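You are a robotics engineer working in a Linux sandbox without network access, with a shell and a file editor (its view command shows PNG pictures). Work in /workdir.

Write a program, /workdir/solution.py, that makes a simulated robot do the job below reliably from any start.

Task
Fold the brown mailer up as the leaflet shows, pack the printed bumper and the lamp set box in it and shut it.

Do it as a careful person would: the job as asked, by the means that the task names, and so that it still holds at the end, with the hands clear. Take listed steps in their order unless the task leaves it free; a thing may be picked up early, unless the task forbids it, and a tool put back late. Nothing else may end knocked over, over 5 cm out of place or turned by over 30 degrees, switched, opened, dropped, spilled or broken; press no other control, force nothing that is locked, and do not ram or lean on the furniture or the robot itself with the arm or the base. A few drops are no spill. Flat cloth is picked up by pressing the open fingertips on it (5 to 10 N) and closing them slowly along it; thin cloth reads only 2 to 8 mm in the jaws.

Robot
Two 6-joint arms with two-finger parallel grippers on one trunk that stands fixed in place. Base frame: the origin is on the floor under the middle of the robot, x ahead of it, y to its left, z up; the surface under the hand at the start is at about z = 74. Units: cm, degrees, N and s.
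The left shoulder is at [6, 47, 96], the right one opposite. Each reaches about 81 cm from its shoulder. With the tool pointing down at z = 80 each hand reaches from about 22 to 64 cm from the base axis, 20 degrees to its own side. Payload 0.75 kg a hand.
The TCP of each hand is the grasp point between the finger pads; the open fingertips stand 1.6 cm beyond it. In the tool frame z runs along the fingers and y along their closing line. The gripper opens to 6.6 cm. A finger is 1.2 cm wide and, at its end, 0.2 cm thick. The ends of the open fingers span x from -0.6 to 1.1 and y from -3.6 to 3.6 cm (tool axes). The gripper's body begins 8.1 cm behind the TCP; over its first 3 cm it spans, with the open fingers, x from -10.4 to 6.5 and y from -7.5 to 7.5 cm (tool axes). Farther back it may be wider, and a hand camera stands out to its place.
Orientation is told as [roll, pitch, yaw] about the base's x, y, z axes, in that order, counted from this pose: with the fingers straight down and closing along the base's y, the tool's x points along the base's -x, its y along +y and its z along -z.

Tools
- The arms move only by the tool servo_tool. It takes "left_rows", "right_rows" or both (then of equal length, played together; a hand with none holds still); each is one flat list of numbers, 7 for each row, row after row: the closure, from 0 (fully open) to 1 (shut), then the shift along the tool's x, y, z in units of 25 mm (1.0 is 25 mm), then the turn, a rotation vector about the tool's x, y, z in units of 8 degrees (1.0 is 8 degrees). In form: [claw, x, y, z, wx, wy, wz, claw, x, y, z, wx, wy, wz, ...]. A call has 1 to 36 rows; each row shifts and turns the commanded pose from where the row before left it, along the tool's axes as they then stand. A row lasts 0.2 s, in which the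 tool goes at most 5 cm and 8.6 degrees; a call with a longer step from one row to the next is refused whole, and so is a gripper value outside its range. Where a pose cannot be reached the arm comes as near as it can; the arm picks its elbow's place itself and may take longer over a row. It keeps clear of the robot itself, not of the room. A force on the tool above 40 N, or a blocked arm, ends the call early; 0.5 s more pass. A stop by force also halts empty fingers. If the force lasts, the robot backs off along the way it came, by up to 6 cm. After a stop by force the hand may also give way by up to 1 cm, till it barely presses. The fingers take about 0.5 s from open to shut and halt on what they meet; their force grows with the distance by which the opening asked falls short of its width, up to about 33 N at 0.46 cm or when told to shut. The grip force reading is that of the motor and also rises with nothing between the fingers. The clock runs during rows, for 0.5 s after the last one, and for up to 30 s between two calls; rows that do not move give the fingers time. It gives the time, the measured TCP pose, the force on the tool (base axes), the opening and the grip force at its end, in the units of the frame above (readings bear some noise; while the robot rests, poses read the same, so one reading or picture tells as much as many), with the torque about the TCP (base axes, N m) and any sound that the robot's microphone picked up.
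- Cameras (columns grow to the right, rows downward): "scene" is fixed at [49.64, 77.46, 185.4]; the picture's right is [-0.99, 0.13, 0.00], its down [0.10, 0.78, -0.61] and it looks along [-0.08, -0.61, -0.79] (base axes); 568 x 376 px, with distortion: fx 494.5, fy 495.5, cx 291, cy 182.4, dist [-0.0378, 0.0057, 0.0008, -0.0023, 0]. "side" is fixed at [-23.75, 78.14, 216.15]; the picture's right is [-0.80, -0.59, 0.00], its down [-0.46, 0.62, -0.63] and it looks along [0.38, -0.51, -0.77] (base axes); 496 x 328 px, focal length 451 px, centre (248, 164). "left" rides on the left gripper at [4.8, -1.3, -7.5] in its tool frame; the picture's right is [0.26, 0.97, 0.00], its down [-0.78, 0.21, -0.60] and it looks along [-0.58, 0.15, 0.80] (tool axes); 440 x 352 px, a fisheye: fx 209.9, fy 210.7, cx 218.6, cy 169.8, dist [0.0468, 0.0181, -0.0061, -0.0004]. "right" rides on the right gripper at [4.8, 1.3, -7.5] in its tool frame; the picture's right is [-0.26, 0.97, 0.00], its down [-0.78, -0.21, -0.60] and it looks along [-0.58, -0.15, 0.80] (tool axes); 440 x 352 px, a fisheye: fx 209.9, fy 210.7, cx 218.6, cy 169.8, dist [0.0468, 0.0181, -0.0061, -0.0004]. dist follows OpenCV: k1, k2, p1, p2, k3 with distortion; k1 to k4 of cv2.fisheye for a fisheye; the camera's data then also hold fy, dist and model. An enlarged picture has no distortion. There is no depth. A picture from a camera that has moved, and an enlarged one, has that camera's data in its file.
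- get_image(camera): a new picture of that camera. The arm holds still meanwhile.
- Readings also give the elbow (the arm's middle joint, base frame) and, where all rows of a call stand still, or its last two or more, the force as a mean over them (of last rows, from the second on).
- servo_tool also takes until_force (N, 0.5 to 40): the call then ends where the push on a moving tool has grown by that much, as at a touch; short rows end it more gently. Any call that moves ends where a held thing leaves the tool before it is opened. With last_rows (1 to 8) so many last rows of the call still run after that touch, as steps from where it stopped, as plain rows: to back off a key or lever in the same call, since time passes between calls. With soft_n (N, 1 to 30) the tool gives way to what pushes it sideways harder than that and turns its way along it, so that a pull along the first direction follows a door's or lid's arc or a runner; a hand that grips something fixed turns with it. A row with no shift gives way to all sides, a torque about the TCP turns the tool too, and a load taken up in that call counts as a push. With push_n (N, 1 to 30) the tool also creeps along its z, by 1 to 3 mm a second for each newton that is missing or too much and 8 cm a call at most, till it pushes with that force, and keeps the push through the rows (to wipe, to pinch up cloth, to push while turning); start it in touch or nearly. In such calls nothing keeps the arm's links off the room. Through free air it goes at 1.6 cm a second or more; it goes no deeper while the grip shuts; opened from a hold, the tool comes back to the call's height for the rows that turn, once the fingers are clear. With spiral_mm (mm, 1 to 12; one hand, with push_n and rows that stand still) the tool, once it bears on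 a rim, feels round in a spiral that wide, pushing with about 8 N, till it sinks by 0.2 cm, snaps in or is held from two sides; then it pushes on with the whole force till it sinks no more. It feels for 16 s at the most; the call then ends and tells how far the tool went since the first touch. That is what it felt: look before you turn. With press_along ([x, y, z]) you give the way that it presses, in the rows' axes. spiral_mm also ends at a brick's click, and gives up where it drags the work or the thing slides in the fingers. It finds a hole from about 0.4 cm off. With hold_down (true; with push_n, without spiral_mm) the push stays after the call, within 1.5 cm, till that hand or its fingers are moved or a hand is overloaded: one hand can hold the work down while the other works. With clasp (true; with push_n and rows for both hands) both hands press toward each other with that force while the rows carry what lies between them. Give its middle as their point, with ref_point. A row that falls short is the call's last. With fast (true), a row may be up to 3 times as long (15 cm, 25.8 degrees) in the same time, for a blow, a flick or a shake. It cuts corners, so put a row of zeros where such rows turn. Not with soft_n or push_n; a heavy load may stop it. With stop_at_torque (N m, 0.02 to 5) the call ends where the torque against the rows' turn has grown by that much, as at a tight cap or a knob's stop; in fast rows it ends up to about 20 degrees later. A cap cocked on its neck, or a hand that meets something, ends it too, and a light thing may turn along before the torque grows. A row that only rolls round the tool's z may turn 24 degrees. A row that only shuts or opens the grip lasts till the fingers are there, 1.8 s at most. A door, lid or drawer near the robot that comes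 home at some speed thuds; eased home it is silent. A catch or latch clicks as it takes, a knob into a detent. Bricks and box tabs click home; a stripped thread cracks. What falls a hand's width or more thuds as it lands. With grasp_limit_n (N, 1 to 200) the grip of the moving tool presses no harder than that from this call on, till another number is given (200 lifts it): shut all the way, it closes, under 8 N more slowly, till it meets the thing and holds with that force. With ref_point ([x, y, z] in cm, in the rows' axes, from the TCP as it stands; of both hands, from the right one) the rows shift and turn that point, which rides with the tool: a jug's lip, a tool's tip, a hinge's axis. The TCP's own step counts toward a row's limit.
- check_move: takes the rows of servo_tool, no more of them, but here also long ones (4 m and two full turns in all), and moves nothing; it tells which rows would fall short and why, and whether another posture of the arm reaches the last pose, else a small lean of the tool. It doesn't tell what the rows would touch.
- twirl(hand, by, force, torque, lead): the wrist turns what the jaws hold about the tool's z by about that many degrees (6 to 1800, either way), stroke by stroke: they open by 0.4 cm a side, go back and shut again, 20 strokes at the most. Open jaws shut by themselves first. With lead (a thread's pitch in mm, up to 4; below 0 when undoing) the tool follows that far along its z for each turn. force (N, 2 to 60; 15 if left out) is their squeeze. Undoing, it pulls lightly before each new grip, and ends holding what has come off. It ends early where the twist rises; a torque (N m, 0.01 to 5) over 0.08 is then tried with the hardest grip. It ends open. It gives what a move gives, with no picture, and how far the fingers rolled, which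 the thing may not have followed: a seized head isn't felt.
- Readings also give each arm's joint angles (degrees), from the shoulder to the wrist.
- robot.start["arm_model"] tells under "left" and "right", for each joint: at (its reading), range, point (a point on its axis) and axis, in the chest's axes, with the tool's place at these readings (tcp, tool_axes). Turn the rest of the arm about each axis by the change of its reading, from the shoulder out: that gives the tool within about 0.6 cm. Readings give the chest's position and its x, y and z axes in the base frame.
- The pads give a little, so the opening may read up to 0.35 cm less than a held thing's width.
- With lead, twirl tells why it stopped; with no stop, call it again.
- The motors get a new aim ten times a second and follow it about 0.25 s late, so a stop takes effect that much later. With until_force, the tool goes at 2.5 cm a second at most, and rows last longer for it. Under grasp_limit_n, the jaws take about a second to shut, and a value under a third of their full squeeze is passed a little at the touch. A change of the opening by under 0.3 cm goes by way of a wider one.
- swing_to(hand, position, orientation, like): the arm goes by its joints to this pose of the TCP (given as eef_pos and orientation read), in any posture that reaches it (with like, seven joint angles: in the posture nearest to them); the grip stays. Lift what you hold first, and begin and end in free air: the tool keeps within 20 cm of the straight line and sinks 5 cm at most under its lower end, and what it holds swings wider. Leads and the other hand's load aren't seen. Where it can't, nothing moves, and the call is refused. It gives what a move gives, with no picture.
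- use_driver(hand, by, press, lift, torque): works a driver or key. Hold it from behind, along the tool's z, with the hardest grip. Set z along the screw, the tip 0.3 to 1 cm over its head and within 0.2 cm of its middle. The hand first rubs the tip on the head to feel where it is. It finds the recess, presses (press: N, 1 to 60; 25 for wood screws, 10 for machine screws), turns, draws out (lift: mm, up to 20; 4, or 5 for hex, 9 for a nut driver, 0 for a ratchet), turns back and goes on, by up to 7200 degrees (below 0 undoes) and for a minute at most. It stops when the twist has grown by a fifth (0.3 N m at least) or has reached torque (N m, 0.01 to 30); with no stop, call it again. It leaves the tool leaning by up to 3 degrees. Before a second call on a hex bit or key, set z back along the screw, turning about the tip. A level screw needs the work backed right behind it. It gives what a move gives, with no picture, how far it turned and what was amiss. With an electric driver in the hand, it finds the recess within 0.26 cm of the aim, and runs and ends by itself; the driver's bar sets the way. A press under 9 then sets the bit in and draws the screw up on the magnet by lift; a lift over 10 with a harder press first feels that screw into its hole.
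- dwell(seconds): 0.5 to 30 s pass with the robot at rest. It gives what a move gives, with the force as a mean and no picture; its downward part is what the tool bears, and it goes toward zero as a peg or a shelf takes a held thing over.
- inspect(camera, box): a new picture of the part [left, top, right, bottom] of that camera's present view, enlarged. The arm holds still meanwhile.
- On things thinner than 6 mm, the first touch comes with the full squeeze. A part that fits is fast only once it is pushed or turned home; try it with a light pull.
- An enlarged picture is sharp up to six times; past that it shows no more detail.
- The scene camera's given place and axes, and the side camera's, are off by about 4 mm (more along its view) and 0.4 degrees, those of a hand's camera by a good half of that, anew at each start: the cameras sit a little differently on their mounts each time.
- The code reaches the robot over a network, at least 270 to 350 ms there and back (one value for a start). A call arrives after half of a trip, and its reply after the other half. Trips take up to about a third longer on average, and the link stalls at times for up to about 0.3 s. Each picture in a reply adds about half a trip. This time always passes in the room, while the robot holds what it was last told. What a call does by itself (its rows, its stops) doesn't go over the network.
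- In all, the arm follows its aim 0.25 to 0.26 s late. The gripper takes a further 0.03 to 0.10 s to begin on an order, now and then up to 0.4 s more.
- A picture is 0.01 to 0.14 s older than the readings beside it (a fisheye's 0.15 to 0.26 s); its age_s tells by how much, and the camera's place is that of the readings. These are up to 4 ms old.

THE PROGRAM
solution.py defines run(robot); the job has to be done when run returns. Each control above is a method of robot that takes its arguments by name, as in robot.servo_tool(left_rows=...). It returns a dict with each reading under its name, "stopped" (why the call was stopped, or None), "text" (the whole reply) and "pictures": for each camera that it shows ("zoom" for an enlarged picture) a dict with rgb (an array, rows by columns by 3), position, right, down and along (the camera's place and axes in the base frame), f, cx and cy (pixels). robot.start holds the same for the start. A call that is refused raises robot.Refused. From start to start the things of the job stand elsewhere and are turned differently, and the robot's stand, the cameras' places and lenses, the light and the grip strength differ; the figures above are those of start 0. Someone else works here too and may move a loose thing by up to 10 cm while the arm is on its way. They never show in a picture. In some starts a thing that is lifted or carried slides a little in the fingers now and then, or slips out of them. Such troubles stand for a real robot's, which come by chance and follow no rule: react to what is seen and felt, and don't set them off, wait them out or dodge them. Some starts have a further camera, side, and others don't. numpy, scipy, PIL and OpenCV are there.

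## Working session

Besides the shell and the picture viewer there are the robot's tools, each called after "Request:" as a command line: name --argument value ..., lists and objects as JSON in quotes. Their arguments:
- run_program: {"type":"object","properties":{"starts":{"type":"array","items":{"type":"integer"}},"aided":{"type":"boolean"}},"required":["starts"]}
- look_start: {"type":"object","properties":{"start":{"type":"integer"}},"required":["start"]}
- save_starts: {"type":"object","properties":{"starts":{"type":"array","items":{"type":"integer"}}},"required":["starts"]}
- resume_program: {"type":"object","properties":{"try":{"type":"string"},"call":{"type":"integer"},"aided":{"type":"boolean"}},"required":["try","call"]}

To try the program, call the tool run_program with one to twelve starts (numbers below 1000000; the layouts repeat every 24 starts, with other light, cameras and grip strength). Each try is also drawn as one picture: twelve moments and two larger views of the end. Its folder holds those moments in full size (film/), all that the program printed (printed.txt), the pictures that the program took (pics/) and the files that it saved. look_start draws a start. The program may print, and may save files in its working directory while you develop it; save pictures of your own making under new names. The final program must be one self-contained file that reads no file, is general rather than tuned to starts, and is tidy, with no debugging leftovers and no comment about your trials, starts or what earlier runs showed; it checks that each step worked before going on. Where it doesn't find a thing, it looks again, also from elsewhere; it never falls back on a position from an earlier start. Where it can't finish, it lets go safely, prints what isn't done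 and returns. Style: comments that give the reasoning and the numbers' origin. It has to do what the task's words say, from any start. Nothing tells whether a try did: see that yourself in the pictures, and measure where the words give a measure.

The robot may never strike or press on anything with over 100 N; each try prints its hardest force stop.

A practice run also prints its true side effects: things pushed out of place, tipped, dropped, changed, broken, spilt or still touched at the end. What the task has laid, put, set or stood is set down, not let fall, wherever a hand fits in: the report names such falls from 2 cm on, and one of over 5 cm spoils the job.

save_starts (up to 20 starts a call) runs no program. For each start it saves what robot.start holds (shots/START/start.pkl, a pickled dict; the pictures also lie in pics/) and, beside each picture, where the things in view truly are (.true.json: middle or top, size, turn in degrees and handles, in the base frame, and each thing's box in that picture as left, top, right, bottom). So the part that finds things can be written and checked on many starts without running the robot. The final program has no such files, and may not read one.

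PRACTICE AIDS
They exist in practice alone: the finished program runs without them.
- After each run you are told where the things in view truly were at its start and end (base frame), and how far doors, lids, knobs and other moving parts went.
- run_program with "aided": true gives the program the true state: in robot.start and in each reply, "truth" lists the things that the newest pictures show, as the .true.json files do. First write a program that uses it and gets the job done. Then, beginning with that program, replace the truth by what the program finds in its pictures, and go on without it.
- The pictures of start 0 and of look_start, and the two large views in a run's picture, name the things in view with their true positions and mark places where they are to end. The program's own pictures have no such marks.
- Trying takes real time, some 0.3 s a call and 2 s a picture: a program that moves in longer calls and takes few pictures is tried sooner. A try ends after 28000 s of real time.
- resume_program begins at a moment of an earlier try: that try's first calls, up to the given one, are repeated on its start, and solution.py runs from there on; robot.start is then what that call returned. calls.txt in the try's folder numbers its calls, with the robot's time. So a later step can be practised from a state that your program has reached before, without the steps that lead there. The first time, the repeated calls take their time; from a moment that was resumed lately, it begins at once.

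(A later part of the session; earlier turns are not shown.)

```bash
cd /workdir && cat src/d_shut.py src/e_job.py
```

```text
HINGE, LID = np.array([5.4, 5.93]), 9.97
HAND_FOR = {BUMPER: 'left', LAMP: 'right'}
OFFSET = {BUMPER: 2.8, LAMP: 0.}
BODY = np.array([[6.6, 2.5, -8.7], [2.2, 7.5, -9], [-2.2, 7.5, -9], [-11, 2.5, -10.5]])


def on_lid(lid, tuck, along_lid, along_tuck):
    """(x, z) of a point on the lid or tuck flap; the angles count forward from upright."""
    return HINGE + np.add(polar(along_lid, 90 + lid), polar(along_tuck, 90 + lid + tuck))


class Packer(Folder):
    def inspect_tray(self, *hands, cm=0.5, deg=1.):
        for pose in (P(0, 20, 13, 0, 20, -90), P(-1, 15, 10, 0, 10, -90), P(-2, 24, 16, 0, 20, -90)):
            self.move({hand: [pose] for hand in hands}, 20, 80)
            for hand in hands:
                self.settle(hand)
            if self.refresh(*hands, cm=cm, deg=deg):
                return
        raise Unfinished('the folded tray is not to be seen as it should stand')

    def wing(self, hand):
        self.over(hand, -90, OPEN)
        for attempt in range(3):
            self.inspect_tray(hand)
            if self.sweep(hand, BACK, 5.6, 7.7, 10.1, 2, 3.9, 0.5 + 0.5 * attempt):
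                return
        raise Unfinished(f'the {hand} wing is not folded in')

    def tuck(self, hand):
        def T(lid, tuck, gap=0., s=1.7):
            x, z = on_lid(lid, tuck, LID - 0.1, s)
            return P(x, 4.5, z, -lid - tuck, 12, 90, gap)
        self.over(hand, 90, OPEN)
        self.go(hand, [P(0, 17, 22, 0, 15, 90), T(-2, 0, OPEN, 7)], 20, 80)
        self.settle(hand)
        self.go(hand, [T(-2, 0, OPEN), T(-2, 0, 2), T(-2, 0), T(-2, 0)], 10, tag='tuck')
        for lid, tuck in ((-5, 20), (-15, 40), (-32, 60), (-50, 80), (-65, 96), (-76, 108)):
            self.go(hand, [T(lid + 6, tuck - 8), T(lid, tuck)], 6, tag='bend')
        self.wait(4)
        self.go(hand, [T(-64, 94), T(-52, 78), T(-40, 62), T(-40, 62, 3), T(-40, 62, 3)], 6, tag='let go')
        self.go(hand, [T(-40, 62, 3, 7.5), P(0, 15, 22, 0, 10, 90, 3)], 15, tag='free')

    def find_item(self, item):
        """(centre, direction) of a thing on the table, seen from above its own side of the table or by a fixed camera."""
        hand = HAND_FOR[item]
        for place in (None, (42, 40), (32, 34), (50, 30), (36, 20)):
            if place:
                self.go(hand, [P(*place, 22, 0, 0, -90)], 20, 80, frame=ROOM)
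            for views in (lambda: [self.view(hand)], self.fixed_views):
                score, centre, axis = max((view.spot(item, [42, 0], 55) for view in views()), key=lambda match: match[0])
                if score > 0.62:
                    return centre, axis
        raise Unfinished(f'the {item} was not found')

    def grip_for(self, item, centre, axis):
        """The most comfortable grip across the thing: its frame, and (offset along the thing, lean back, lean out)."""
        hand, usual = HAND_FOR[item], (OFFSET[item], 0, 0)

        def cost(option):
            frame, (offset, *lean) = option
            amiss = 0
            for z in (11, 0.5):
                tip, R = self.pose(hand, self.resolve(hand, P(0, offset, z, *lean, -90), frame))
                joints, reach = ik(hand, tip, R)
                turned = ik(hand, tip, attitude(hand, 0, 0, 0, -90))[0][5] + SIDE[hand] * frame[1]
                wrist_roll = abs(turned + wrap(joints[5] - turned))
                body = tip + np.r_[BODY, BODY * [1, -1, 1]] @ R.T
                amiss = max(amiss, reach - 59, wrist_roll - 163, np.minimum(18.5 - body[:, 0], 85.2 - body[:, 2]).max())
            return wrist_roll + 200 * (option[1] != usual) + 200 * any(lean) + 1000 * amiss
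        frames = [(np.r_[centre[:2], TABLE], wrap(axis - 90) + turn) for turn in (-180, 0, 180)]
        grips = [(share * OFFSET[item], *lean) for share in (1, 0, -1) for lean in ((0, 0), (20, 0), (-20, 0), (0, 20), (0, -20))]
        return min(((frame, grip) for frame in frames for grip in grips), key=cost)

    def lift_item(self, item, centre, axis):
        """Takes the thing up; gives the grip and the height at which the fingers met the table, or None."""
        hand, width = HAND_FOR[item], SIZE[item][1]
        for _ in range(5):
            frame, grip = self.grip_for(item, centre, axis)
            F = lambda z, gap=OPEN: P(0, grip[0], z, *grip[1:], -90, gap)
            self.go(hand, [F(11)], 20, 80, frame=frame)
            self.settle(hand)
            before = centre, axis
            score, centre, axis = self.view(hand).spot(item, centre, 14)
            if score < 0.5:
                return None
            if np.linalg.norm(centre - before[0]) < 0.6 and abs(wrap(2 * (axis - before[1]))) < 12:
                break
        frame, gap = (np.r_[centre[:2], TABLE], frame[1] + wrap(2 * (axis - before[1])) / 2), min(OPEN, width + 3)
        lead = [F(3, gap), F(1, gap)]
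        for aim in np.arange(0.1, -1.6, -0.4):
            if not self.go(hand, lead + [F(aim, gap)], 10, frame=frame, tag='touch') or self.lag(hand)[2] > 0.3:
                break
            lead = []
        floor = self.read(hand)[0][2] - TABLE
        if floor < 1.2:
            self.go(hand, [F(floor + 0.45, gap), F(floor + 0.45, width + 0.5), *[F(floor + 0.45, 0)] * 2], 10, frame=frame, tag='grip')
            self.carrying = abs(self.width(hand) - width + 0.15) < 0.4
        if self.carrying and self.go(hand, [F(4.5, 0)], 10, frame=frame, tag='up'):
            return grip, floor
        self.carrying = False
        self.go(hand, [F(max(floor, 0) + 0.5, gap)] * 2 + [F(11, gap)], 10, frame=frame)
        return None

    def carry(self, hand, path, *pace, **options):
        """Whether the thing is still in the fingers at the end of the path."""
        self.carrying = self.go(hand, path, *pace, **options) and self.width(hand) > 1.2
        return self.carrying

    def lay_lamp(self, hand, floor):
        F = lambda x, z, back, gap, jaw=0: P(x, 2.5, floor + z, back, 0, -90, gap, jaw)
        if not self.carry(hand, [P(-2, 20, 4.5, 0, 0, -90, 0), P(-2, 16, 8, 0, 0, -90, 0), F(-0.5, 8, -5, 0)], 15, 60):
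            return
        self.settle(hand)
        if not self.carry(hand, [F(0.2, 3, -2, 0), F(0.2, 0.9, 0, 0), F(0.2, 0.9, 0, 0)], 6, tag='lower'):
            return
        self.carrying = False
        self.go(hand, [F(0.2, 0.9, 0, 4.8)] * 2, tag='open')
        self.go(hand, [F(-1.2, 1.1, -9, 4.7, -1), F(-0.1, 1.1, -18, 4.6, -1), F(-0.1, 1.1, -18, 4.6, -1)], 3, tag='push')
        self.go(hand, [F(-0.8, 2.6, -14, 4.6, -1), F(-3, 9, -10, 4.6, -1)], 12, tag='out')

    def lay_bumper(self, hand, floor):
        F = lambda x, z, back, gap: P(x, 3, floor + z, back, 0, -90, gap)
        if not self.carry(hand, [P(-2, 25, 4.5, 0, 0, -90, 0), P(-2, 21, 8, 0, 0, -90, 0), F(-1.5, 8, 0, 0)], 15, 60):
            return
        self.settle(hand)
        if not self.carry(hand, [F(-1.5, 4, 2, 0), F(-1.95, 2.4, 6, 0), F(-1.95, 1, 7, 0), F(-1.95, 1, 7, 0)], 6, tag='lower'):
            return
        self.carrying = False
        self.go(hand, [F(-1.9, 1, 7, 3.0)] * 2, tag='open')
        self.go(hand, [F(-1.6, 3.5, 5, 3.0), F(-1.5, 9, 0, 3.0)], 12, tag='out')

    def park(self, item, grip, floor):
        hand = HAND_FOR[item]
        F = lambda z, gap: P(0, grip[0], floor + z, *grip[1:], -90, gap)
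        frame = np.array([53, 23 * SIDE[hand], TABLE]), 0.
        if self.carry(hand, [F(4.5, 0)], 15, 60, frame=frame) and self.carry(hand, [F(0.5, 0)] * 2, 6, frame=frame, tag='park'):
            self.carrying = False
            self.go(hand, [F(0.5, SIZE[item][1] + 1.5)] * 2, frame=frame)

    def empty_hand(self, hand):
        """Lifts the fingers straight up, clear of the tray."""
        self.carrying = False
        self.step(hand, [(0, max(0, TABLE + 11 - self.goal[hand][2]), self.goal[hand][7])], 12)

    def in_the_way(self, item, centre, axis):
        outline = [centre + rot('Z', axis) @ [i * SIZE[item][0], j * SIZE[item][1], 0] for i in (-0.5, 0, 0.5) for j in (-0.5, 0.5)]
        return any(abs(y - 0.5) < (24 if x < 48 else 15) for x, y, _ in outline)

    def clear_away(self, item):
        for _ in range(4):
            pose = self.find_item(item)
            if not self.in_the_way(item, *pose):
                return
            grip = self.lift_item(item, *pose)
            if grip:
                self.park(item, *grip)
            self.empty_hand(HAND_FOR[item])
        raise Unfinished(f'the {item} lies in the way')

    def packed(self, item):
        hand = HAND_FOR[item]
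        for pose in (P(-3, 11, 14, 0, 5, -90), P(-3, 16, 14, 0, 15, -90), P(-2, 6, 14, -5, 0, -90)):
            self.go(hand, [pose], 20, 80)
            score, centre, axis = self.view(hand).spot(item, self.origin, 9)
            x, y, _ = self.local(centre)
            if score > 0.45 and abs(x) < 4.5 and abs(y) < 7:
                return True
        return False

    def pack(self, item):
        hand = HAND_FOR[item]
        for _ in range(5):
            self.inspect_tray(*SIDE)
            grip = self.lift_item(item, *self.find_item(item))
            if grip and grip[0] != (OFFSET[item], 0, 0):
                self.park(item, *grip)
            elif grip:
                (self.lay_lamp if item == LAMP else self.lay_bumper)(hand, grip[1])
            self.empty_hand(hand)
            if grip and self.packed(item):
                return
        raise Unfinished(f'the {item} is not packed')

    def hold_rim(self, hand):
        F = lambda z: P(0, 8.45, z, 0, 45, 90, OPEN)
        self.over(hand, 90, OPEN)
        self.go(hand, [F(9)], 20, 80)
        self.settle(hand)
        self.go(hand, [F(6.9), F(6.4)], 5)
        self.press(hand, 15)
        self.status('rim', [hand])

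    def shut(self, hand):
        def behind(lid, tuck, y=2.):
            x, z = on_lid(lid, tuck, LID, 3.4) + polar(0.15, lid + tuck)
            return P(x, y, z, 45, np.interp(lid, [-45, 20], [68, 55]), -90, 5.8, -1)

        def cap(lid, tuck):
            rear = on_lid(lid, 0, LID - 3, 0) + polar(0.15, lid)
            front = on_lid(lid, tuck, LID, 3.3) + polar(0.15, lid + tuck)
            back = np.degrees(np.arctan2(front[1] - rear[1], rear[0] - front[0]))
            out = np.interp(back, [12, 50], [12, 50])
            x, z = rear + polar(0.55 * np.sin(np.radians(out)), 90 - back)
            return P(x, 2, z, back, out, -90, np.linalg.norm(front - rear), 1)
        self.go(hand, [P(2, 20, 19, 10, 50, -90), behind(-45, 45, 15)], 20, 60)
        self.settle(hand)
        self.go(hand, [behind(-45, 45)], 15, tag='behind')
        self.go(hand, [behind(-30, 58), behind(-15, 62), behind(0, 68)], 6, 30, tag='cap0')
        self.go(hand, [cap(32, 15), cap(46, 15)], 6, 30, tag='cap1')
        for lid, tuck in ((47, 45), (48, 70), (50, 92), (52, 112), (60, 113), (68, 112)):
            self.go(hand, [cap(lid, tuck)], 4, 25, tag=f'cap{lid},{tuck}')
        self.go(hand, [cap(71, 90), cap(74, 50), cap(76, -10)], 4, 30, tag='enter')
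        for lid in (84, 90, 95):
            self.go(hand, [cap(lid, -10)], 3, 30, tag='push')
        self.wait(3)
        self.go(hand, [cap(86, -10)], 1, tag='off')
        self.go(hand, [cap(86, -10) + P(0, 0, 5, gap=0)], 8, tag='off')


class Job(Packer):
    def prepare(self):
        self.find_blank()
        x = float(np.clip(self.world([4, 0, 0])[0] - 5.5, 36, 40))
        for item in (BUMPER, LAMP):
            self.clear_away(item)
        self.hover()
        if not self.refresh(*SIDE):
            self.find_blank()
        self.drag(x, 1)
        self.survey()

    def raise_walls(self):
        self.wall(FRONT)
        self.drag(36, 1)
        self.wall(BACK)

    def fold_ears(self):
        self.grab('right')
        self.ear('left', FRONT)
        self.ear('left', BACK)
        self.ungrab('right')
        self.inspect_side('left')
        self.grab('left')
        self.ear('right', FRONT)
        self.ear('right', BACK)

    def roll_sides(self):
        self.nudge('right')
        self.flap('right')
        self.ungrab('left')
        self.inspect_side('left')
        self.grab('right', 1, 42, tilt=0)
        self.flap('left')
        self.tray = True

    def fold_lid(self):
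        self.wing('left')
        self.over('left', -90, OPEN)
        self.ungrab('right')
        self.inspect_tray(*SIDE)
        self.grab('left', 2, 8, 37, 3)
        self.wing('right')
        self.inspect_tray('right')
        self.tuck('right')
        self.over('right', -90, OPEN)
        self.ungrab('left')

    def pack_both(self):
        self.pack(LAMP)
        self.pack(BUMPER)

    def close(self):
        self.inspect_tray(*SIDE)
        self.hold_rim('right')
        self.shut('left')
        self.over('left', -90, OPEN)
        self.relax('right')
        self.step('right', [(0, 5, OPEN)])
        self.over('right', -90, OPEN)
```

```bash
cd /workdir && cat src/b_see.py
```

```text
# Half of the die line, traced from the flat mailer: X toward the lid, Y to the left, cm from the middle of the base.
EDGES = {
    'front': [[(-10.9, 1.1), (-10.9, 8.5)]],
    'front ear': [[(-10.62, 8.7), (-10.62, 10.75), (-9.07, 13.15), (-5.87, 13.15)]],
    'back ear': [[(5.87, 13.15), (9.07, 13.15), (10.62, 10.75), (10.62, 8.7)]],
    'flap': [[(-5.25, 13.4), (-5.25, 14.7)], [(-4.84, 15.0), (-4.54, 20.85), (-1.0, 20.85)],
             [(1.0, 20.85), (4.54, 20.85), (4.84, 15.0)], [(5.25, 14.7), (5.25, 13.4)]],
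    'lid': [[(11.8, 9.4), (12.77, 10.6), (14.16, 11.7), (15.44, 12.52), (18.46, 12.52), (20.1, 7.8)],
            [(21.0, 7.15), (23.66, 7.15), (25.3, 6.5), (25.96, 4.85), (25.96, 0.)]],
}
CREASES = {
    'base': [[(-5.15, 0.), (-5.15, 8.5)], [(5.15, 0.), (5.15, 8.5)], [(-5.0, 8.82), (-1.4, 8.82)], [(1.4, 8.82), (5.0, 8.82)]],
    'front ear': [[(-10.5, 8.5), (-5.6, 8.5)], [(-5.35, 8.9), (-5.35, 12.8)]],
    'back ear': [[(10.5, 8.5), (5.6, 8.5)], [(5.35, 8.9), (5.35, 12.8)]],
    'flap': [[(-4.8, 14.97), (4.8, 14.97)]],
    'lid': [[(10.93, 0.), (10.93, 7.7)], [(20.9, 0.), (20.9, 7.1)], [(11.4, 7.7), (20.0, 7.7)]],
    'slot': [[(-1.0, 8.13), (1.0, 8.13)]],
}


CUT, CREASE, CORNER = 0, 1, 2


def chopped(a, b, normal, kind):
    """A line in pieces of about 1.6 cm: rows of middle (3), half length vector (3), normal toward the brighter side (3), kind."""
    a, b = np.array(a, float), np.array(b, float)
    n = max(1, round(np.linalg.norm(b - a) / 1.6))
    return [np.r_[a + (b - a) * (i + 0.5) / n, (b - a) / n / 2, normal, kind] for i in range(n)]


def pieces(parts=None):
    """The die line of those parts, (name, side), that still lie flat."""
    rows = []
    for kind, table in ((CUT, EDGES), (CREASE, CREASES)):
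        for part, s in ((part, s) for part in table for s in (1, -1) if parts is None or (part, s) in parts):
            for line in table[part]:
                for (ax, ay), (bx, by) in zip(line, line[1:]):
                    rows += chopped([ax, s * ay, 0.3], [bx, s * by, 0.3], unit([ay - by, s * (bx - ax), 0]), kind)
    return np.array(rows).reshape(-1, 10)


def tray_lines(s):
    """The folded tray seen from side s. Light comes from above, so its upright faces are darker than all round them."""
    rows = chopped([-5, 8.9 * s, 0], [5, 8.9 * s, 0], [0, s, 0], CORNER) + chopped([-5, 8.95 * s, 6], [5, 8.95 * s, 6], [0, -s, 0], CORNER)
    for end in (1, -1):
        rows += chopped([5.3 * end, 8.95 * s, 0.2], [5.4 * end, 8.95 * s, 5.8], [end, 0, 0], CORNER)
    rows += chopped([-4.4, -8 * s, 0.35], [4.4, -8 * s, 0.35], [0, s, 0], CORNER)
    return np.array(rows + chopped([-4.6, -8 * s, 6.1], [4.6, -8 * s, 6.1], [0, -s, 0], CORNER))


BUMPER, LAMP = 'printed bumper', 'lamp set box'
SIZE = {BUMPER: (10.6, 2.4), LAMP: (7.0, 4.2)}
THICK = 1.75


def grid(centre, cell, n):
    offsets = np.arange(-n, n + 1) * cell
    return np.stack(np.meshgrid(centre[0] + offsets, centre[1] + offsets, [TABLE], indexing='ij'), -1)[:, :, 0]


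class View:
    """One picture with its camera; points are in the base frame."""

    def __init__(self, picture):
        self.cam, self.rgb = picture, picture['rgb'].astype(np.float32) + 2
        self.place = np.array(picture['position'], float)
        self.axes = np.c_[picture['right'], picture['down'], picture['along']]
        self.light = np.log(self.rgb.mean(2))
        smooth = cv2.GaussianBlur(self.rgb, (0, 0), 1)
        warm = np.log(smooth[..., 0] / smooth[..., 2])
        self.red = (np.log(smooth[..., 0] / smooth[..., 1]) - 0.4 * np.log(smooth[..., 1] / smooth[..., 2]))
        # Card and wood are warm in colour, the robot, floor and leaflet are neutral; thin dark cuts survive the opening.
        bright = self.light > np.percentile(self.light, 60)
        other = (warm < 0.45 * np.percentile(warm[bright], 70)) | (self.light < np.percentile(self.light, 90) - 1.7)
        other = cv2.morphologyEx(other.astype(np.uint8), cv2.MORPH_OPEN, np.ones((7, 7), np.uint8))
        self.clear = 1 - cv2.dilate(other, np.ones((7, 7), np.uint8)).astype(np.float32)

    def project(self, points):
        c, d = self.cam, (points - self.place) @ self.axes
        r = np.hypot(d[..., 0], d[..., 1]) + 1e-9
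        k = c.get('dist')
        if c.get('model') == 'fisheye':
            t = np.minimum(np.arctan2(r, d[..., 2]), 1.5)
            x, y = np.moveaxis(d[..., :2], -1, 0) * t * (1 + k[0] * t**2 + k[1] * t**4 + k[2] * t**6 + k[3] * t**8) / r
        else:
            x, y = np.moveaxis(d[..., :2], -1, 0) / np.maximum(d[..., 2], 0.5 * r)
            if k is not None:
                q = x * x + y * y
                g = 1 + k[0] * q + k[1] * q * q
                x, y = x * g + 2 * k[2] * x * y + k[3] * (q + 2 * x * x), y * g + k[2] * (q + 2 * y * y) + 2 * k[3] * x * y
        return np.stack([c['cx'] + c['f'] * x, c['cy'] + c.get('fy', c['f']) * y], -1)

    def sample(self, image, pixels):
        flat = pixels.reshape(len(pixels), -1, 2).astype(np.float32)
        return cv2.remap(image, flat, None, cv2.INTER_LINEAR).reshape(pixels.shape[:-1] + image.shape[2:])

    def search(self, lines, centre, reach, headings):
        """Tries the level edges among the lines at every place within reach of centre; gives the best (score, origin, heading)."""
        cell, n = 0.4, int(reach / 0.4)
        lines = lines[(lines[:, 9] != CREASE) & (lines[:, 5] == 0)]
        rim = int(np.hypot(lines[:, 0], lines[:, 1]).max() / cell) + 2
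        plan = grid(centre, cell, n + rim)
        slopes, maps, best = {}, {}, (-np.inf, None, None)
        for z in np.unique(lines[:, 2]):
            pixels = self.project(plan + [0, 0, z])
            clear = cv2.erode(self.sample(self.clear, pixels), np.ones((3, 3))) > 0.99
            slopes[z] = np.array(np.gradient(cv2.GaussianBlur(self.sample(self.light, pixels), (0, 0), 1.2))) * clear
        for heading in headings:
            total = np.zeros((2 * n + 1, 2 * n + 1), np.float32)
            for z, line in zip(lines[:, 2], placed(lines, 0, heading)):
                key = z, int(round(np.degrees(np.arctan2(line[7], line[6])) / 15)) % 24
                if key not in maps:
                    gx, gy = slopes[z]
                    c, s = polar(1, 15 * key[1])
                    maps[key] = cv2.dilate(np.tanh((c * gx + s * gy - abs(c * gy - s * gx)) / 0.03).astype(np.float32), np.ones((3, 3)))
                i, j = np.round(line[:2] / cell).astype(int) + rim
                total += maps[key][i:i + 2 * n + 1, j:j + 2 * n + 1]
            i, j = np.unravel_index(cv2.blur(total, (3, 3)).argmax(), total.shape)
            if total[i, j] / len(lines) > best[0]:
                best = total[i, j] / len(lines), plan[i + rim, j + rim], float(heading)
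        return best

    def spot(self, item, centre, reach):
        """The best match (score, centre, direction of the long side) for a thing's coloured outline within reach of centre."""
        red, green, blue = np.moveaxis(np.log(cv2.GaussianBlur(self.rgb, (0, 0), 0.7) + 6), 2, 0)
        wood = self.clear > 0.5
        yellow, blue = green - blue - 1.2 * (red - green), blue - (red + green) / 2
        yellow = np.clip((yellow - np.median(yellow[wood]) - 0.1) / 0.25, 0, 1) * (red > np.median(red[wood]) - 1.2)
        blue = np.clip((blue - np.median(blue[wood]) - 0.3) / 0.25, 0, 1) * (blue > 0.05)
        corners = np.array([[1, 1], [1, -1], [-1, -1], [-1, 1]]) * SIZE[item] / 2
        axes = np.arange(0, 180, 12.)
        for cell in (0.4, 0.12):
            rim = int(8.5 / cell)
            plan = grid(centre, cell, int(reach / cell) + rim) + [0, 0, THICK / 2]
            y, b = (self.sample(layer, self.project(plan)) for layer in (yellow, blue))
            if item == LAMP:
                mixed = cv2.morphologyEx(np.maximum(y, b), cv2.MORPH_CLOSE, np.ones((int(1 / cell) | 1,) * 2))
                colour = mixed * np.clip(8 * cv2.GaussianBlur(b, (0, 0), 2 / cell), 0, 1)
            else:
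                colour = y
            # Seen aslant, the sides smear the outline along the line of sight.
            smear = (cell < 0.2) * (np.asarray(centre)[:2] - self.place[:2]) / (self.place[2] - TABLE) * THICK / 2
            best = -np.inf, centre, 0.
            for axis in axes:
                outline = corners @ rot('Z', axis)[:2, :2].T
                hull = cv2.convexHull(np.round((np.r_[outline + smear, outline - smear][:, ::-1] / cell + rim) * 16).astype(np.int32))
                inside = cv2.fillConvexPoly(np.zeros((2 * rim + 1,) * 2, np.uint8), hull, 255, cv2.LINE_AA, 4) / np.float32(255)
                ring = cv2.dilate(inside, cv2.getStructuringElement(cv2.MORPH_ELLIPSE, (int(2.8 / cell) | 1,) * 2)) - inside
                score = cv2.matchTemplate(colour, inside / inside.sum() - ring / ring.sum(), cv2.TM_CCORR)
                i, j = np.unravel_index(score.argmax(), score.shape)
                if score[i, j] > best[0]:
                    best = float(score[i, j]), plan[i + rim, j + rim], axis
            centre, reach, axes = best[1], 1.5, best[2] + np.arange(-16, 17, 2.)
        return best

    def shift(self, change, pivot):
        """Turns the camera about the pivot and shifts it."""
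        R = Rot.from_rotvec(change[3:]).as_matrix()
        self.place, self.axes = pivot + R @ (self.place - pivot) + change[:3], R @ self.axes

    def evidence(self, lines, reach):
        """For each piece: how much the picture looks like it at each pixel step across it, and that step's pose derivative."""
        middle, half, normal, crease = lines[:, :3], lines[:, 3:6], lines[:, 6:9], lines[:, 9] == CREASE
        facing = ((self.place - middle) * normal).sum(1) > 0
        middle = middle - np.outer(facing & (lines[:, 9] == CUT), [0, 0, 0.3])
        at = self.project(middle)
        along = (self.project(middle + half) - self.project(middle - half)) / 2
        across = along[:, ::-1] * [1, -1] / (np.linalg.norm(along, axis=1)[:, None] + 1e-9)
        scale = ((self.project(middle + 0.1 * normal) - at) * across).sum(1) * 10
        across, scale = across * np.sign(scale)[:, None], abs(scale)
        steps = np.arange(-reach - 8, reach + 9.)
        grid = at[:, None, None] + steps[:, None, None] * across[:, None, None] + np.linspace(-0.9, 0.9, 7)[:, None] * along[:, None, None]
        profile, clear = self.sample(self.light, grid).mean(2), self.sample(self.clear, grid).min(2) > 0.99
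        index = np.arange(8, len(steps) - 8)
        width = np.where(crease, np.clip(np.round(0.5 * scale), 2, 8), np.clip(np.round(0.1 * scale), 1, 3)).astype(int)[:, None]
        row = np.arange(len(lines))[:, None]
        inner, here, outer = profile[row, index - width], profile[row, index], profile[row, index + width]
        red = cv2.blur(self.sample(self.red, grid).mean(2), (3, 1))
        step = (outer - inner) / 0.12 + (red[:, index - 3] - red[:, index + 3]) * 45
        strength = np.where(crease[:, None], ((inner + outer) / 2 - here - 0.25 * abs(inner - outer)) / 0.05, step)
        valid = clear[row, index - width] & clear[row, index + width] & (scale[:, None] > 1.5)
        # A strong edge saturates the tanh over several pixels; its share of the nearby peak keeps it sharp.
        share = np.clip(strength / np.maximum(cv2.dilate(strength, np.ones((1, 9))), 1), 0.3, 1)
        return np.tanh(strength) * np.where(cv2.dilate(strength, np.ones((1, 9))) > 1, share, 1) * valid, valid, middle, at, across

    def register(self, lines, pivot, doubt):
        """Moves the camera till the lines lie on their images.

        Returns the move (shift, turn about the pivot), its information matrix, and the mean evidence and count of the pieces in sight.
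        """
        rng, prior = np.random.default_rng(0), np.linalg.inv(doubt)
        total, cov = np.zeros(6), doubt
        for blur, reach, tries in ((4., 45, 4000), (2.5, 25, 1200), (1.2, 12, 600), (0.6, 8, 400)):
            strength, valid, middle, at, across = self.evidence(lines, reach)
            moves = [np.eye(3)[i] + 0 * middle for i in range(3)] + [np.cross(np.eye(3)[i], middle - pivot) for i in range(3)]
            slope = np.stack([((self.project(middle - 0.002 * m) - at) * across).sum(1) / 0.002 for m in moves], 1)
            gain = cv2.GaussianBlur(np.maximum(strength, -0.2).astype(np.float32), (0, 1), blur) * max(1, blur / 1.5)
            gain[:, [0, -1]] = 0
            mean, row = np.zeros(6), np.arange(len(lines))
            for _ in range(6):
                # Cross-entropy search: the best few per cent of the drawn moves give the next draw.
                trial = rng.multivariate_normal(mean, cov, tries)
                place = np.clip(np.round(trial @ slope.T).astype(int) + reach, 0, 2 * reach)
                score = gain[row, place].sum(1) - 0.25 * ((total + trial) @ prior * (total + trial)).sum(1)
                best = trial[np.argsort(-score)[:max(25, tries // 60)]]
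                mean, cov = best.mean(0), np.cov(best.T) * 1.3 + 1e-12 * np.eye(6)
            self.shift(mean, pivot)
            pivot, total = pivot + mean[:3], total + mean
            seen = valid[:, reach]
            cov = np.linalg.inv(slope[seen].T @ slope[seen] / (max(1, seen.sum()) * (0.6 * blur)**2) + 4 * prior)
        strength, valid = (table[:, 3:-3] for table in self.evidence(lines, 4)[:2])
        found = slope[strength.max(1) > 0.5]
        return total, found.T @ found / 1.5**2, strength.max(1).sum() / max(1, valid[:, 1].sum()), int(valid[:, 1].sum())


def placed(lines, origin, heading):
    R = rot('Z', heading)
    return np.c_[lines[:, :3] @ R.T + origin, lines[:, 3:6] @ R.T, lines[:, 6:9] @ R.T, lines[:, 9]]


ARM_DOUBT = np.r_[1, 1, 1, 3, 1.5, 1.5, [0.6] * 3, [0.2] * 3, [0.005] * 3]
SCATTER = np.diag(np.r_[[0.12] * 3, [0.006] * 3]**2)


class Eyes(Arms):
    """Learns the arms' errors and the mailer's pose together (a Kalman filter) from hand camera pictures of the die line."""

    def __init__(self, robot):
        super().__init__(robot)
        self.doubt = np.diag(np.r_[ARM_DOUBT, ARM_DOUBT, 1, 1, 2]**2)
        self.lying = {(part, s) for part in (*EDGES, *CREASES) for s in (1, -1)}
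        self.standing, self.tray = [], False

    def unsure(self, cm, deg):
        self.doubt[30:, 30:] += np.diag([cm, cm, deg])**2

    def view(self, hand, picture=None):
        view = View(picture or self.call('get_image', camera=hand)['pictures'][hand])
        (raw_tip, raw_R), (tip, R), mount = self.raw(hand), self.read(hand), self.error[hand][9:]
        turn = R @ Rot.from_rotvec(mount[3:]).as_matrix() @ raw_R.T
        view.place, view.axes = tip + turn @ (view.place - raw_tip) + R @ mount[:3], turn @ view.axes
        return view

    def fixed_views(self):
        cameras = [name for name in ('scene', 'side') if name in self.robot.start['pictures']]
        return [View(self.call('get_image', camera=name)['pictures'][name]) for name in cameras]

    def in_sight(self, view):
        """The mailer's lines that this camera should see, as far as it has been folded."""
        eye = self.local(view.place)
        s = np.sign(eye[1])
        if self.tray:
            return tray_lines(s)
        lines = pieces(self.lying)
        for low, high in self.standing:
            ray = eye - lines[:, :3]
            ends = np.sort([(low - lines[:, :3]) / ray, (high - lines[:, :3]) / ray], 0)
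            lines = lines[np.maximum(ends[0].max(1), 0) > np.minimum(ends[1].min(1), 1)]
        if len(self.standing) < 2:
            return lines
        # With both walls up, their dark feet tell more than the far flap, which the other hand hides.
        ends = (-6, 8.3) if len(self.standing) == 2 else (-5, 2)
        feet = [row for end in (1, -1) for row in chopped([5 * end, ends[0] * s, 0.3], [5 * end, ends[1] * s, 0.3], [-end, 0, 0], CORNER)]
        return np.r_[lines[lines[:, 1] * s > 0], feet]

    def match(self, hand, picture):
        """Fits the mailer to a hand's picture: (quality, count of lines, the camera's move, its information, its derivative by the unknowns)."""
        view, (tip, R) = self.view(hand, picture), self.read(hand)
        q, first = ik(hand, tip, R)[0], 15 * (hand == 'right')
        p0, R0 = fk(hand, q)
        H = np.zeros((6, 33))
        for i in range(6):
            p1, R1 = fk(hand, q + 0.1 * np.eye(6)[i])
            H[:, first + i] = 10 * np.r_[p1 - p0, Rot.from_matrix(R1 @ R0.T).as_rotvec()]
        H[:3, first + 6:first + 9], H[:3, first + 9:first + 12], H[3:, first + 12:first + 15] = np.eye(3), R, R
        H[:2, 30:32], H[:, 32] = -np.eye(2), -np.radians(np.r_[np.cross([0, 0, 1], tip - self.origin), 0, 0, 1])
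        lines = placed(self.in_sight(view), self.origin, self.heading)
        move, information, quality, count = view.register(lines, tip, 4 * (H @ self.doubt @ H.T + SCATTER))
        self.seen = move, quality, count, view
        return quality, count, move, information, H

    def look(self, hand, picture):
        for _ in range(3):
            quality, count, move, information, H = self.match(hand, picture)
            if quality < (0.8 if self.tray else 0.55) or count < 15:
                return False
            expected = H @ self.doubt @ H.T + SCATTER
            blur = SCATTER + np.linalg.inv(information + 1e-3 * np.linalg.inv(expected))
            # A change far beyond the doubt means that the mailer has moved, not that the arm has changed; it is then fitted anew.
            moved = move @ np.linalg.solve(expected + blur, move) > 12
            if moved:
                self.unsure(4, 10)
            gain = self.doubt @ H.T @ np.linalg.inv(H @ self.doubt @ H.T + blur)
            change, self.doubt = gain @ move, self.doubt - gain @ H @ self.doubt
            self.error = {'left': self.error['left'] + change[:15], 'right': self.error['right'] + change[15:30]}
            self.origin, self.heading = self.origin + np.r_[change[30:32], 0], self.heading + change[32]
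            if not moved:
                break
            self.unsure(1.5, 5)
        return True

    def adopt(self, guesses, pictures):
        """Takes that one of the guessed poses (origin, heading) which the hands' pictures bear out best, if any."""
        before = self.origin, self.heading, self.doubt.copy()
        self.unsure(1.5, 4)

        def support(guess):
            self.origin, self.heading = guess
            return sum(max(0, quality - 0.45) * count for quality, count, *_ in (self.match(*pair) for pair in pictures.items()))
        self.origin, self.heading = max(guesses, key=support)
        if any([self.look(*pair) for pair in pictures.items()]):
            return True
        self.origin, self.heading, self.doubt = before
        return False

    def pictures(self, *hands):
        return {hand: self.call('get_image', camera=hand)['pictures'][hand] for hand in hands}

    def refresh(self, *hands, cm=0.6, deg=2.):
        """Brings the mailer's pose up to date; where it is not as expected, it is searched for within 14 cm."""
        pictures = self.pictures(*hands)
        self.unsure(cm, deg)
        if any([self.look(*pair) for pair in pictures.items()]):
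            return True
        views = [self.view(*pair) for pair in pictures.items()] + self.fixed_views()
        guesses = [view.search(self.in_sight(view), self.origin, 14, self.heading + np.arange(-45, 46, 3.))[1:] for view in views]
        return self.adopt(guesses + [(self.origin, self.heading)], pictures)
```

```bash
cd /workdir && cat dev/bot.py dev/devlib.py dev/r1.py show.sh mk.sh dev/mock.py
```

```text
class Bot(Dev,Job):
    def lag(s,h):
        return np.array([0,1.5,.45]) if s.mock else super().lag(h)
    def width(s,h): return s.mw if s.mock else super().width(h)
    mw=.5; mi={BUMPER:([23,23,75],26),LAMP:([36.4,-25.1,75],-59)}
    def park(s,it,*a): super().park(it,*a); s.mi[it]=([52,23*SIDE[HAND_FOR[it]],75],90)
    def lift_edge(s,*a):
        r=super().lift_edge(*a); s.L('   edge dy',r and round(r,2)); return 0 if s.mock else r
    def match(s,h,picture):
        return (.8,50) if s.mock else super().match(h,picture)
    def look(s,h,picture):
        if s.mock:
            s.robot.r['truth'][0].update(centre=[*s.origin[:2],74.1],yaw=s.heading-90); s.take(s.robot.r); return True
        import pickle; pickle.dump((h,picture,{k:v for k,v in s.reply.items() if k not in('pictures','truth')},s.dump(),s.true),open(f'look{s.n:03d}{h[0]}.pkl','wb'))
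        ok=super().look(h,picture); m,q,n,v=s.seen; f=lambda v,n=1:','.join(f'{x:.{n}f}' for x in v)
        s.L(f"{s.n} look {h[0]} {'ok' if ok else 'BAD'} q{q:.2f} n{n} m{f(m[:3])} r{f(np.degrees(m[3:]))}"+(f" |box {f(s.local(s.true[0])[:2])} {wrap(s.true[1]-s.heading):.1f}" if s.true else ''))
        im=v.cam['rgb'][:,:,::-1].copy(); Ln=s.lines
        for p,c in zip(v.project(Ln[:,:3]),Ln[:,9]): cv2.circle(im,(int(p[0]*4+.5),int(p[1]*4+.5)),5,(255,0,0) if c else (0,0,255),-1,cv2.LINE_AA,2)
        cv2.imwrite(f'l{s.n:03d}{h[0]}.jpg',im)
        return ok
    gauge=None
    def dump(s): return {k:getattr(s,k) for k in('origin','heading','error','doubt','lying','standing','tray','goal','sent','slack','ang','gauge','held_') if hasattr(s,k)}
    def load(s,blob):
        import pickle,base64
        for k,v in pickle.loads(base64.b64decode(blob)).items(): setattr(s,k,v)
        if s.mock:
            for h in SIDE: p,R=s.sent[h]; s.robot.r[h+'_eef_pos']=p-R@TIP; s.robot.r[h+'_orientation']=Rot.from_matrix(R@DOWN).as_euler('xyz',degrees=True)
        s.shown=dict(s.ang)
    def in_sight(s,v): r=super().in_sight(v); s.lines=placed(r,s.origin,s.heading); return r
    def save(s,name):
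        import pickle; s.L('MARK',name,s.n); pickle.dump(s.dump(),open(name+'.pkl','wb'))
    def fake(s,**k):
        if s.mock: s.ang.update(k)
    def find_item(s,it):
        r=super().find_item(it); t=s.items.get(it)
        s.L(s.n,'found',it,np.round(r[0][:2],1),round(r[1]),t and (t['centre'],t['yaw'])); return r
    def lift_item(s,it,*a):
        s.mw=SIZE[it][1]-.15; r=super().lift_item(it,*a); s.L(s.n,'lifted',it,r,s.width(HAND_FOR[it])); return r
    def empty_hand(s,h): s.mw=.5; super().empty_hand(h)
    def packed(s,it):
        r=super().packed(it); s.L(s.n,'packed',it,r); s.where(); return r
    def refresh(s,*h,**k):
        r=super().refresh(*h,**k)
        if not r: s.L(s.n,'REFRESH FAILED')
        return r
    def wall(s,e): super().wall(e); s.state()
    def ear(s,h,e): super().ear(h,e); s.fake(**{h[0].upper()+NAME[e][0]+'e':100})
    def flap(s,h): s.state(); super().flap(h); s.state(); s.fake(**{h[0].upper()+k:90 for k in'oti'})
    def wing(s,h): super().wing(h); s.fake(**{h[0].upper()+'w':100})
    def tuck(s,h): super().tuck(h); s.fake(lid=-35,tuck=58); s.state()
    def close(s): s.fake(lid=0,tuck=0,Lw=0,Rw=0,B=0); super().close()
    def shut(s,h):
        super().shut(h); s.shot(h,P(0,20,13,0,20,-90)); s.state()
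        F = lambda z: P(-3.6, 0, z, 0, 15, -90, 0)
        if s.ang['lid']>68 or s.mock:
            s.go(h,[P(-3.6,10,14,0,15,-90,0),F(11),F(7.5)],10,60)
            for z in (6.4, 5.6, 5.0): s.go(h,[F(z)]*2,4,tag='home')
            s.wait(5); s.go(h,[F(7)],1,tag='off'); s.go(h,[F(12)],8,tag='off')
    def where(s):
        for n,t in s.items.items():
            if n in('printed bumper','lamp set box'): s.L('   ITEM',n,s.local(t['centre']).round(1),round(wrap(t['yaw']-s.heading)),t['tilt'])
    def shot(s,h,pose=None):
        import pickle
        if pose is not None: s.go(h,[pose],20,80)
        if s.mock: return
        picture=s.call('get_image',camera=h)['pictures'][h]
        pickle.dump((h,picture,{k:v for k,v in s.reply.items() if k not in('pictures','truth')},s.dump(),s.true),open(f'look{s.n:03d}.pkl','wb'))
        cv2.imwrite(f's{s.n:03d}.jpg',picture['rgb'][:,:,::-1])
_spot=View.spot
def spot_(v,it,c,reach):
    if type(BOT.robot).__name__=='M':
        if reach<10: return .9,BOT.origin,90.
        if reach<20: return .9,np.array(c),BOT.la
        c,a=BOT.mi[it]; BOT.la=a; return .9,np.array(c,float),a
    r=_spot(v,it,c,reach); t=BOT.items.get(it)
    BOT.L(BOT.n,'spot',it[:7],f'r{reach} {r[0]:.2f}',t and ((r[1]-t['centre'])[:2].round(1),round(wrap(2*(r[2]-t['yaw']))/2)))
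    if reach<20: cv2.imwrite(f's{BOT.n:03d}.jpg',v.cam['rgb'][:,:,::-1])
    return r
View.spot=spot_
STAGES=['prepare','raise_walls','fold_ears','roll_sides','fold_lid','pack_both','close']
def stages(b,names):
    global BOT; BOT=b
    try:
        for n in names:
            if n=='raise_walls': b.fake(F=85,B=85) if 0 else 0
            getattr(b,n)(); b.state(); b.save(n); b.L('   clock',b.reply['clock'])
        b.wait(10); b.shot('left',P(0,20,13,0,20,-90)); b.shot('right',P(0,20,13,0,20,-90)); b.shot('left',P(-10,6,8,-30,10,0)); b.go('left',[P(-6,26,14,0,10,-90)],20); b.zoom('scene',(0,0,5),14); b.state(); b.where(); b.L('DONE')
    except Unfinished as e: b.L('UNFINISHED',e); b.state()


# ---------------------------------------------------------------- dev only
from scipy.spatial import cKDTree
import sys
SHORT={'front wall':'F','back wall':'B','lid':'lid','tuck flap':'tuck'}
for s_ in('left','right'):
    for a_,b_ in(('front ear','fe'),('back ear','be'),('outer wall','o'),('wall top','t'),('inner wall','i'),('lid wing','w')): SHORT[s_+' '+a_]=s_[0].upper()+b_
def _grid(xs,ys,ds,st=1.2):
    g=[np.linspace(a,b,max(2,int(np.ceil(abs(b-a)/st))+1)) for a,b in(xs,ys,ds)]
    G=np.stack(np.meshgrid(*g,indexing='ij'),-1); m=np.ones(G.shape[:3],bool); m[1:-1,1:-1,1:-1]=0
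    return G[m]*[1,1,-1]
BODYP={'rail':np.r_[_grid((-2.2,2.0),(-7.5,7.5),(9,11.5)),_grid((-3.3,3.3),(-3.5,3.5),(9,11.5))],'cam':_grid((4.1,6.5),(-2.5,2.5),(8.7,11)),
       'big':np.r_[_grid((-10.9,-6.5),(-2.5,2.5),(10.5,15.5)),_grid((-6.5,-3),(-2,2),(13,15.5))],'wrist':_grid((-3,3),(-3,3),(11.5,23),1.5)}
def hand_pts(h,tip,R,gap):
    o={k:tip+v@R.T for k,v in BODYP.items()}
    f=[(x,s*(gap/2+y),-d) for d in np.arange(3,9.1,1) for s in(1,-1) for x in np.linspace(-min(3,.55+.38*d),min(3,.55+.28*d),4) for y in(.087*d,min(2.6,.2+.43*d))]
    o['fing']=tip+np.array(f)@R.T
    q,_=ik(h,tip,R); az,up=np.radians([-SIDE[h]*q[0],q[1]+11.31]); E=np.array([6,47*SIDE[h],96])+UPPER*np.array([np.sin(up)*np.cos(az),np.sin(up)*np.sin(az),np.cos(up)])
    W=tip-R@TIP-HAND*R[:,2]; u=unit(W-E); a=unit(np.cross(u,[0,0,1])); c=np.cross(u,a)
    o['arm']=np.array([E+(W-E)*t+2.8*(a*np.cos(k)+c*np.sin(k)) for t in np.linspace(0,1,12) for k in np.arange(6)*1.047])
    return o
def panel_pts(A):
    g=lambda k:A.get(k,0.)
    def rect(T,x0,x1,y0,y1,keep=None):
        p=_grid((x0,x1),(y0,y1),(0,0),0.9)
        if keep: p=p[keep(p)]
        return p@T[0].T+T[1]
    def hinge(T,ax,pt,a):
        R=Rot.from_rotvec(np.radians(a)*np.array(ax,float)).as_matrix(); pt=np.array(pt,float); return T[0]@R,T[0]@(pt-R@pt)+T[1]
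    I=(np.eye(3),np.array([0,0,.15])); F=hinge(I,(0,1,0),(-5.15,0,0),g('F')); B=hinge(I,(0,-1,0),(5.15,0,0),g('B')); L=hinge(B,(0,-1,0),(10.93,0,0),g('lid')); K=hinge(L,(0,-1,0),(20.9,0,0),g('tuck'))
    o={'F':rect(F,-10.92,-5.15,-8.5,8.5),'B':rect(B,5.15,10.93,-8.5,8.5),'lid':rect(L,10.93,20.9,-7.7,7.7),'tuck':rect(K,20.9,26,-7.5,7.5)}
    for n,s in(('L',1),('R',-1)):
        o[n+'fe']=rect(hinge(F,(s,0,0),(0,8.5*s,0),g(n+'fe')),-10.7,-5.5,8.5*s,13*s); o[n+'be']=rect(hinge(B,(s,0,0),(0,8.5*s,0),g(n+'be')),5.5,10.7,8.5*s,13*s)
        o[n+'w']=rect(hinge(L,(s,0,0),(0,7.7*s,0),g(n+'w')),11.2,20.5,7.7*s,12*s,lambda p:abs(p[:,1])-7.7<(p[:,0]-11)*.9)
        O=hinge(I,(s,0,0),(0,8.82*s,0),g(n+'o')); T=hinge(O,(s,0,0),(0,14.63*s,0),g(n+'t')); N=hinge(T,(s,0,0),(0,15.31*s,0),g(n+'i'))
        o[n+'o']=rect(O,-5.15,5.15,8.82*s,14.63*s); o[n+'i']=rect(N,-4.9,4.9,15.31*s,20.9*s)
    return o
class Dev:
    """mixin: logs, truth, clearance"""
    def __init__(s,robot):
        s.log=open('log.txt','a'); s.ang={}; s.n=0; s.true=None; s.items={}; s.tag=''; s.quiet=False; s.warn=[]; s.told=set(); s.mock=type(robot).__name__=='M'; s.shown={}
        s.cams=dict(robot.start.get('pictures',{})); super().__init__(robot); s.take(robot.start); s.shown=dict(s.ang)
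    def L(s,*a): print(*a,file=s.log,flush=True)
    def take(s,r):
        tr=r.get('truth',[])
        if isinstance(tr,dict): tr=tr['things']
        for t in tr:
            n=t['name'].replace('brown mailer ','')
            if n in SHORT: s.ang[SHORT[n]]=t['now']
            elif t['name']=='brown mailer': s.true=(np.array(t['centre']),(t['yaw']+90+180)%360-180,t['tilt'])
            else: s.items[n]=t
    def sync(s):
        if s.true is not None: s.origin=np.r_[s.true[0][:2],TABLE]; s.heading=s.true[1]
    def call(s,name,**k):
        r=super().call(name,**k); s.n+=1; s.take(r)
        if r.get('stopped') or 'short' in r.get('text',''): s.L('   STOP',s.n,r.get('stopped'),[l[:200] for l in r['text'].split('\n') if 'short' in l])
        for l in r.get('text','').split('\n'):
            if l and not l.startswith(('clock','left_','right_','chest','stopped','truth')) and l[:25] not in s.told: s.L('   TEXT',s.n,l[:250]); s.told|={l[:25]}-{l[:25]*('heard' in l or 'click' in l and not s.mock or 'force' in l)}
        return r
    def follow(s,steps,tag='',**k):
        w=[]; N=len(next(iter(steps.values()))); hh=(99,''); tb=(99,'')
        for h in steps:
            Q=[ik(h,*s.pose(h,g)) for g in steps[h]]; q=np.array([x[0] for x in Q]); d=max(x[1] for x in Q)
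            if d>59.8 or abs(q[:,5]).max()>168 or abs(q[:,3]).max()>168 or q[:,1].max()>68 or q[:,4].min()<8 or q[:,4].max()>122 or q[:,2].max()>165: w.append(f'IK {h[0]} d{d:.1f} {q.min(0).round().astype(int).tolist()} {q.max(0).round().astype(int).tolist()}')
        for i in sorted(set(range(0,N,2 if s.mock else 99))|{N-1}):
            Pn={}
            for h in SIDE:
                g=steps[h][i] if h in steps else s.goal[h]; Pn[h]=hand_pts(h,*s.pose(h,g),g[7])
            nm={h:np.concatenate([[k_]*len(v) for k_,v in Pn[h].items()]) for h in SIDE}; A={h:np.vstack(list(Pn[h].values())) for h in SIDE}
            d,j=cKDTree(A['left']).query(A['right'],distance_upper_bound=4); m=d.argmin()
            if d[m]<hh[0]: hh=(d[m],f"{nm['left'][j[m]]}/{nm['right'][m]}@{i}/{N}")
            for h in steps:
                m=A[h][:,2].argmin()
                if nm[h][m]!='fing' and A[h][m,2]-TABLE<tb[0]: tb=(A[h][m,2]-TABLE,h[0]+nm[h][m])
        if hh[0]<2.2: w.append(f'HH {hh[0]:.1f} {hh[1]}')
        if tb[0]<1.0: w.append(f'TB {tb[0]:.1f} {tb[1]}')
        if s.true is not None:
            pp=panel_pts(s.ang); Rb=rot('Z',s.true[1]); ob=np.r_[s.true[0][:2],TABLE]
            pn=np.concatenate([[n]*len(p) for n,p in pp.items()]); T=cKDTree(np.vstack(list(pp.values()))); worst={}
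            for i in sorted(set(range(0,N,2 if s.mock else 4))|{N-1}):
                for h in steps:
                    for k_,v in hand_pts(h,*s.pose(h,steps[h][i]),steps[h][i][7]).items():
                        pl=np.maximum(v[:,0]-17.5,v[:,2]-84).min()
                        if pl<1: worst[h[0]+k_+'~plat']=min(worst.get(h[0]+k_+'~plat',(9,0)),(pl,i))
                        if k_=='fing': continue
                        d,j=T.query((v-ob)@Rb,distance_upper_bound=3); m=d.argmin()
                        if d[m]<0.9: n=f'{h[0]}{k_}~{pn[j[m]]}'; worst[n]=min(worst.get(n,(9,0)),(d[m],i))
            w+=[f'{n} {d:.1f}@{i}/{N}' for n,(d,i) in worst.items()]
        ok=super().follow(steps,**k)
        if tag or w or not ok or any(abs(v-s.shown.get(k,0))>3 for k,v in s.ang.items()): s.status(tag,list(steps),w)
        return ok
    def status(s,tag,hands=(),w=()):
        r=s.reply; t=f"{s.n} {tag}"; f=lambda v,n=1:','.join(f'{x:.{n}f}' for x in v)
        for h in hands:
            p,R=s.read(h); Z=rot('Z',-s.heading)
            t+=f" |{h[0]} {f(s.local(p))} e{f(Z@(p-s.goal[h][:3]))} F{f(Z@r[h+'_contact_force'],0)} w{r[h+'_width']:.2f}"
        if s.true is not None:
            t+=f" |box {f(s.local(s.true[0])[:2])} {s.true[1]-s.heading:.0f}"+(f" t{s.true[2]}" if s.true[2] else '')
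            t+=''.join(f' {k}{v:.0f}' for k,v in sorted(s.ang.items()) if abs(v-s.shown.get(k,0))>1.4)
            s.shown.update({k:v for k,v in s.ang.items() if abs(v-s.shown.get(k,0))>1.4})
        s.L(t+(' !! '+'; '.join(w) if w else ''))
    def state(s): s.L('   STATE',' '.join(f'{k}{v:.0f}' for k,v in sorted(s.ang.items()) if abs(v)>.9),s.true)
    def zoom(s,cam,p,half):
        if cam not in s.cams:
            try: s.cams[cam]=s.call('get_image',camera=cam)['pictures'][cam]
            except Exception: return
        c=s.cams[cam];d=s.world(p)-c['position'];z=d@c['along']
        u=c['cx']+c['f']*(d@c['right'])/z;v=c['cy']+c['f']*(d@c['down'])/z;w=half*c['f']/z
        H,Wd=c['rgb'].shape[:2]
        r=s.call('inspect',camera=cam,box=[int(max(0,u-1.5*w)),int(max(0,v-w)),int(min(Wd,u+1.5*w)),int(min(H,v+w))])
        cv2.imwrite(f'z{s.n:03d}.png',r['pictures']['zoom']['rgb'][:,:,::-1])
    def pic(s,cam):
        r=s.call('get_image',camera=cam); cv2.imwrite(f'z{s.n:03d}.png',r['pictures'][cam]['rgb'][:,:,::-1])
def run(robot):
    stages(Bot(robot),STAGES)
# show.sh run from to
sed -n "/$2/,/$3/p" runs/$1/log.txt | grep -vE "seek|touch|TEXT|STOP" | sed -E 's/ F-?[0-9]+,-?[0-9]+,-?[0-9]+//; s/!!.*//' | cut -c1-120
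cat src/a_core.py src/b_see.py src/c_fold.py src/d_shut.py src/e_job.py dev/devlib.py dev/bot.py "$@" > solution.py
# kinematic stand-in: python3 dev/mock.py [start]  (runs solution.py, perfect arms, box fixed)
import sys,os,pickle,json,glob,numpy as np
from scipy.spatial.transform import Rotation as Rot
n=sys.argv[1] if len(sys.argv)>1 else '6'
st=pickle.load(open(f'/workdir/shots/{n}/start.pkl','rb')); D=np.diag([-1.,1,-1])
class M:
    Refused=RuntimeError
    def __init__(s):
        s.start=st; s.r={k:v for k,v in st.items() if k!='pictures'}; s.r['truth']=[{'name':'brown mailer','centre':[float(os.environ.get('CX',36)),0,74.1],'yaw':-90,'tilt':0}]; st['truth']=s.r['truth']; s.r['truth'][0]['centre'][1]=float(os.environ.get('CY',0)); s.r['text']='click'; s.r['stopped']=None; s.t=0
    def servo_tool(s,**k):
        for h in('left','right'):
            if h+'_rows' not in k: continue
            p=np.array(s.r[h+'_eef_pos'],float); R=Rot.from_euler('xyz',s.r[h+'_orientation'],degrees=True).as_matrix()@D
            rows=np.array(k[h+'_rows']).reshape(-1,7); assert len(rows)<=36
            for w in rows:
                assert np.linalg.norm(w[1:4])<=2.0 and np.linalg.norm(w[4:])<=1.075,w
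                p=p+R@w[1:4]*2.5; R=R@Rot.from_rotvec(np.radians(w[4:]*8)).as_matrix()
            s.r[h+'_eef_pos']=p; s.r[h+'_orientation']=Rot.from_matrix(R@D).as_euler('xyz',degrees=True); s.r[h+'_width']=6.6*(1-w[0])
        return dict(s.r)
    def dwell(s,**k): return dict(s.r)
    def swing_to(s,hand,position,orientation,**k): s.r[hand+'_eef_pos']=position; s.r[hand+'_orientation']=orientation; return dict(s.r)
    def get_image(s,camera): return dict(s.r,pictures=st['pictures'])
    def inspect(s,camera,box): return dict(s.r,pictures={'zoom':st['pictures']['scene']})
src=open('/workdir/solution.py').read(); os.makedirs('/tmp/mock',exist_ok=True); os.chdir('/tmp/mock')
for f in glob.glob('*'): os.remove(f)
g={}; exec(compile(src,'solution.py','exec'),g); m=M()
for kv in os.environ.get('ANG','').split():
    k,v=kv.split('='); m.r['truth'].append({'name':{b:a for a,b in g['SHORT'].items()}[k],'now':float(v)})
for h in('left','right'):
    if os.environ.get('UP'): m.r[h+'_eef_pos']=st[h+'_eef_pos']=[35,22 if h=='left' else -18,90]
g['run'](m)
for l in open('log.txt'):
    if '!!' in l: print(l.split('|')[0],l.split('!!')[1],end='')
```

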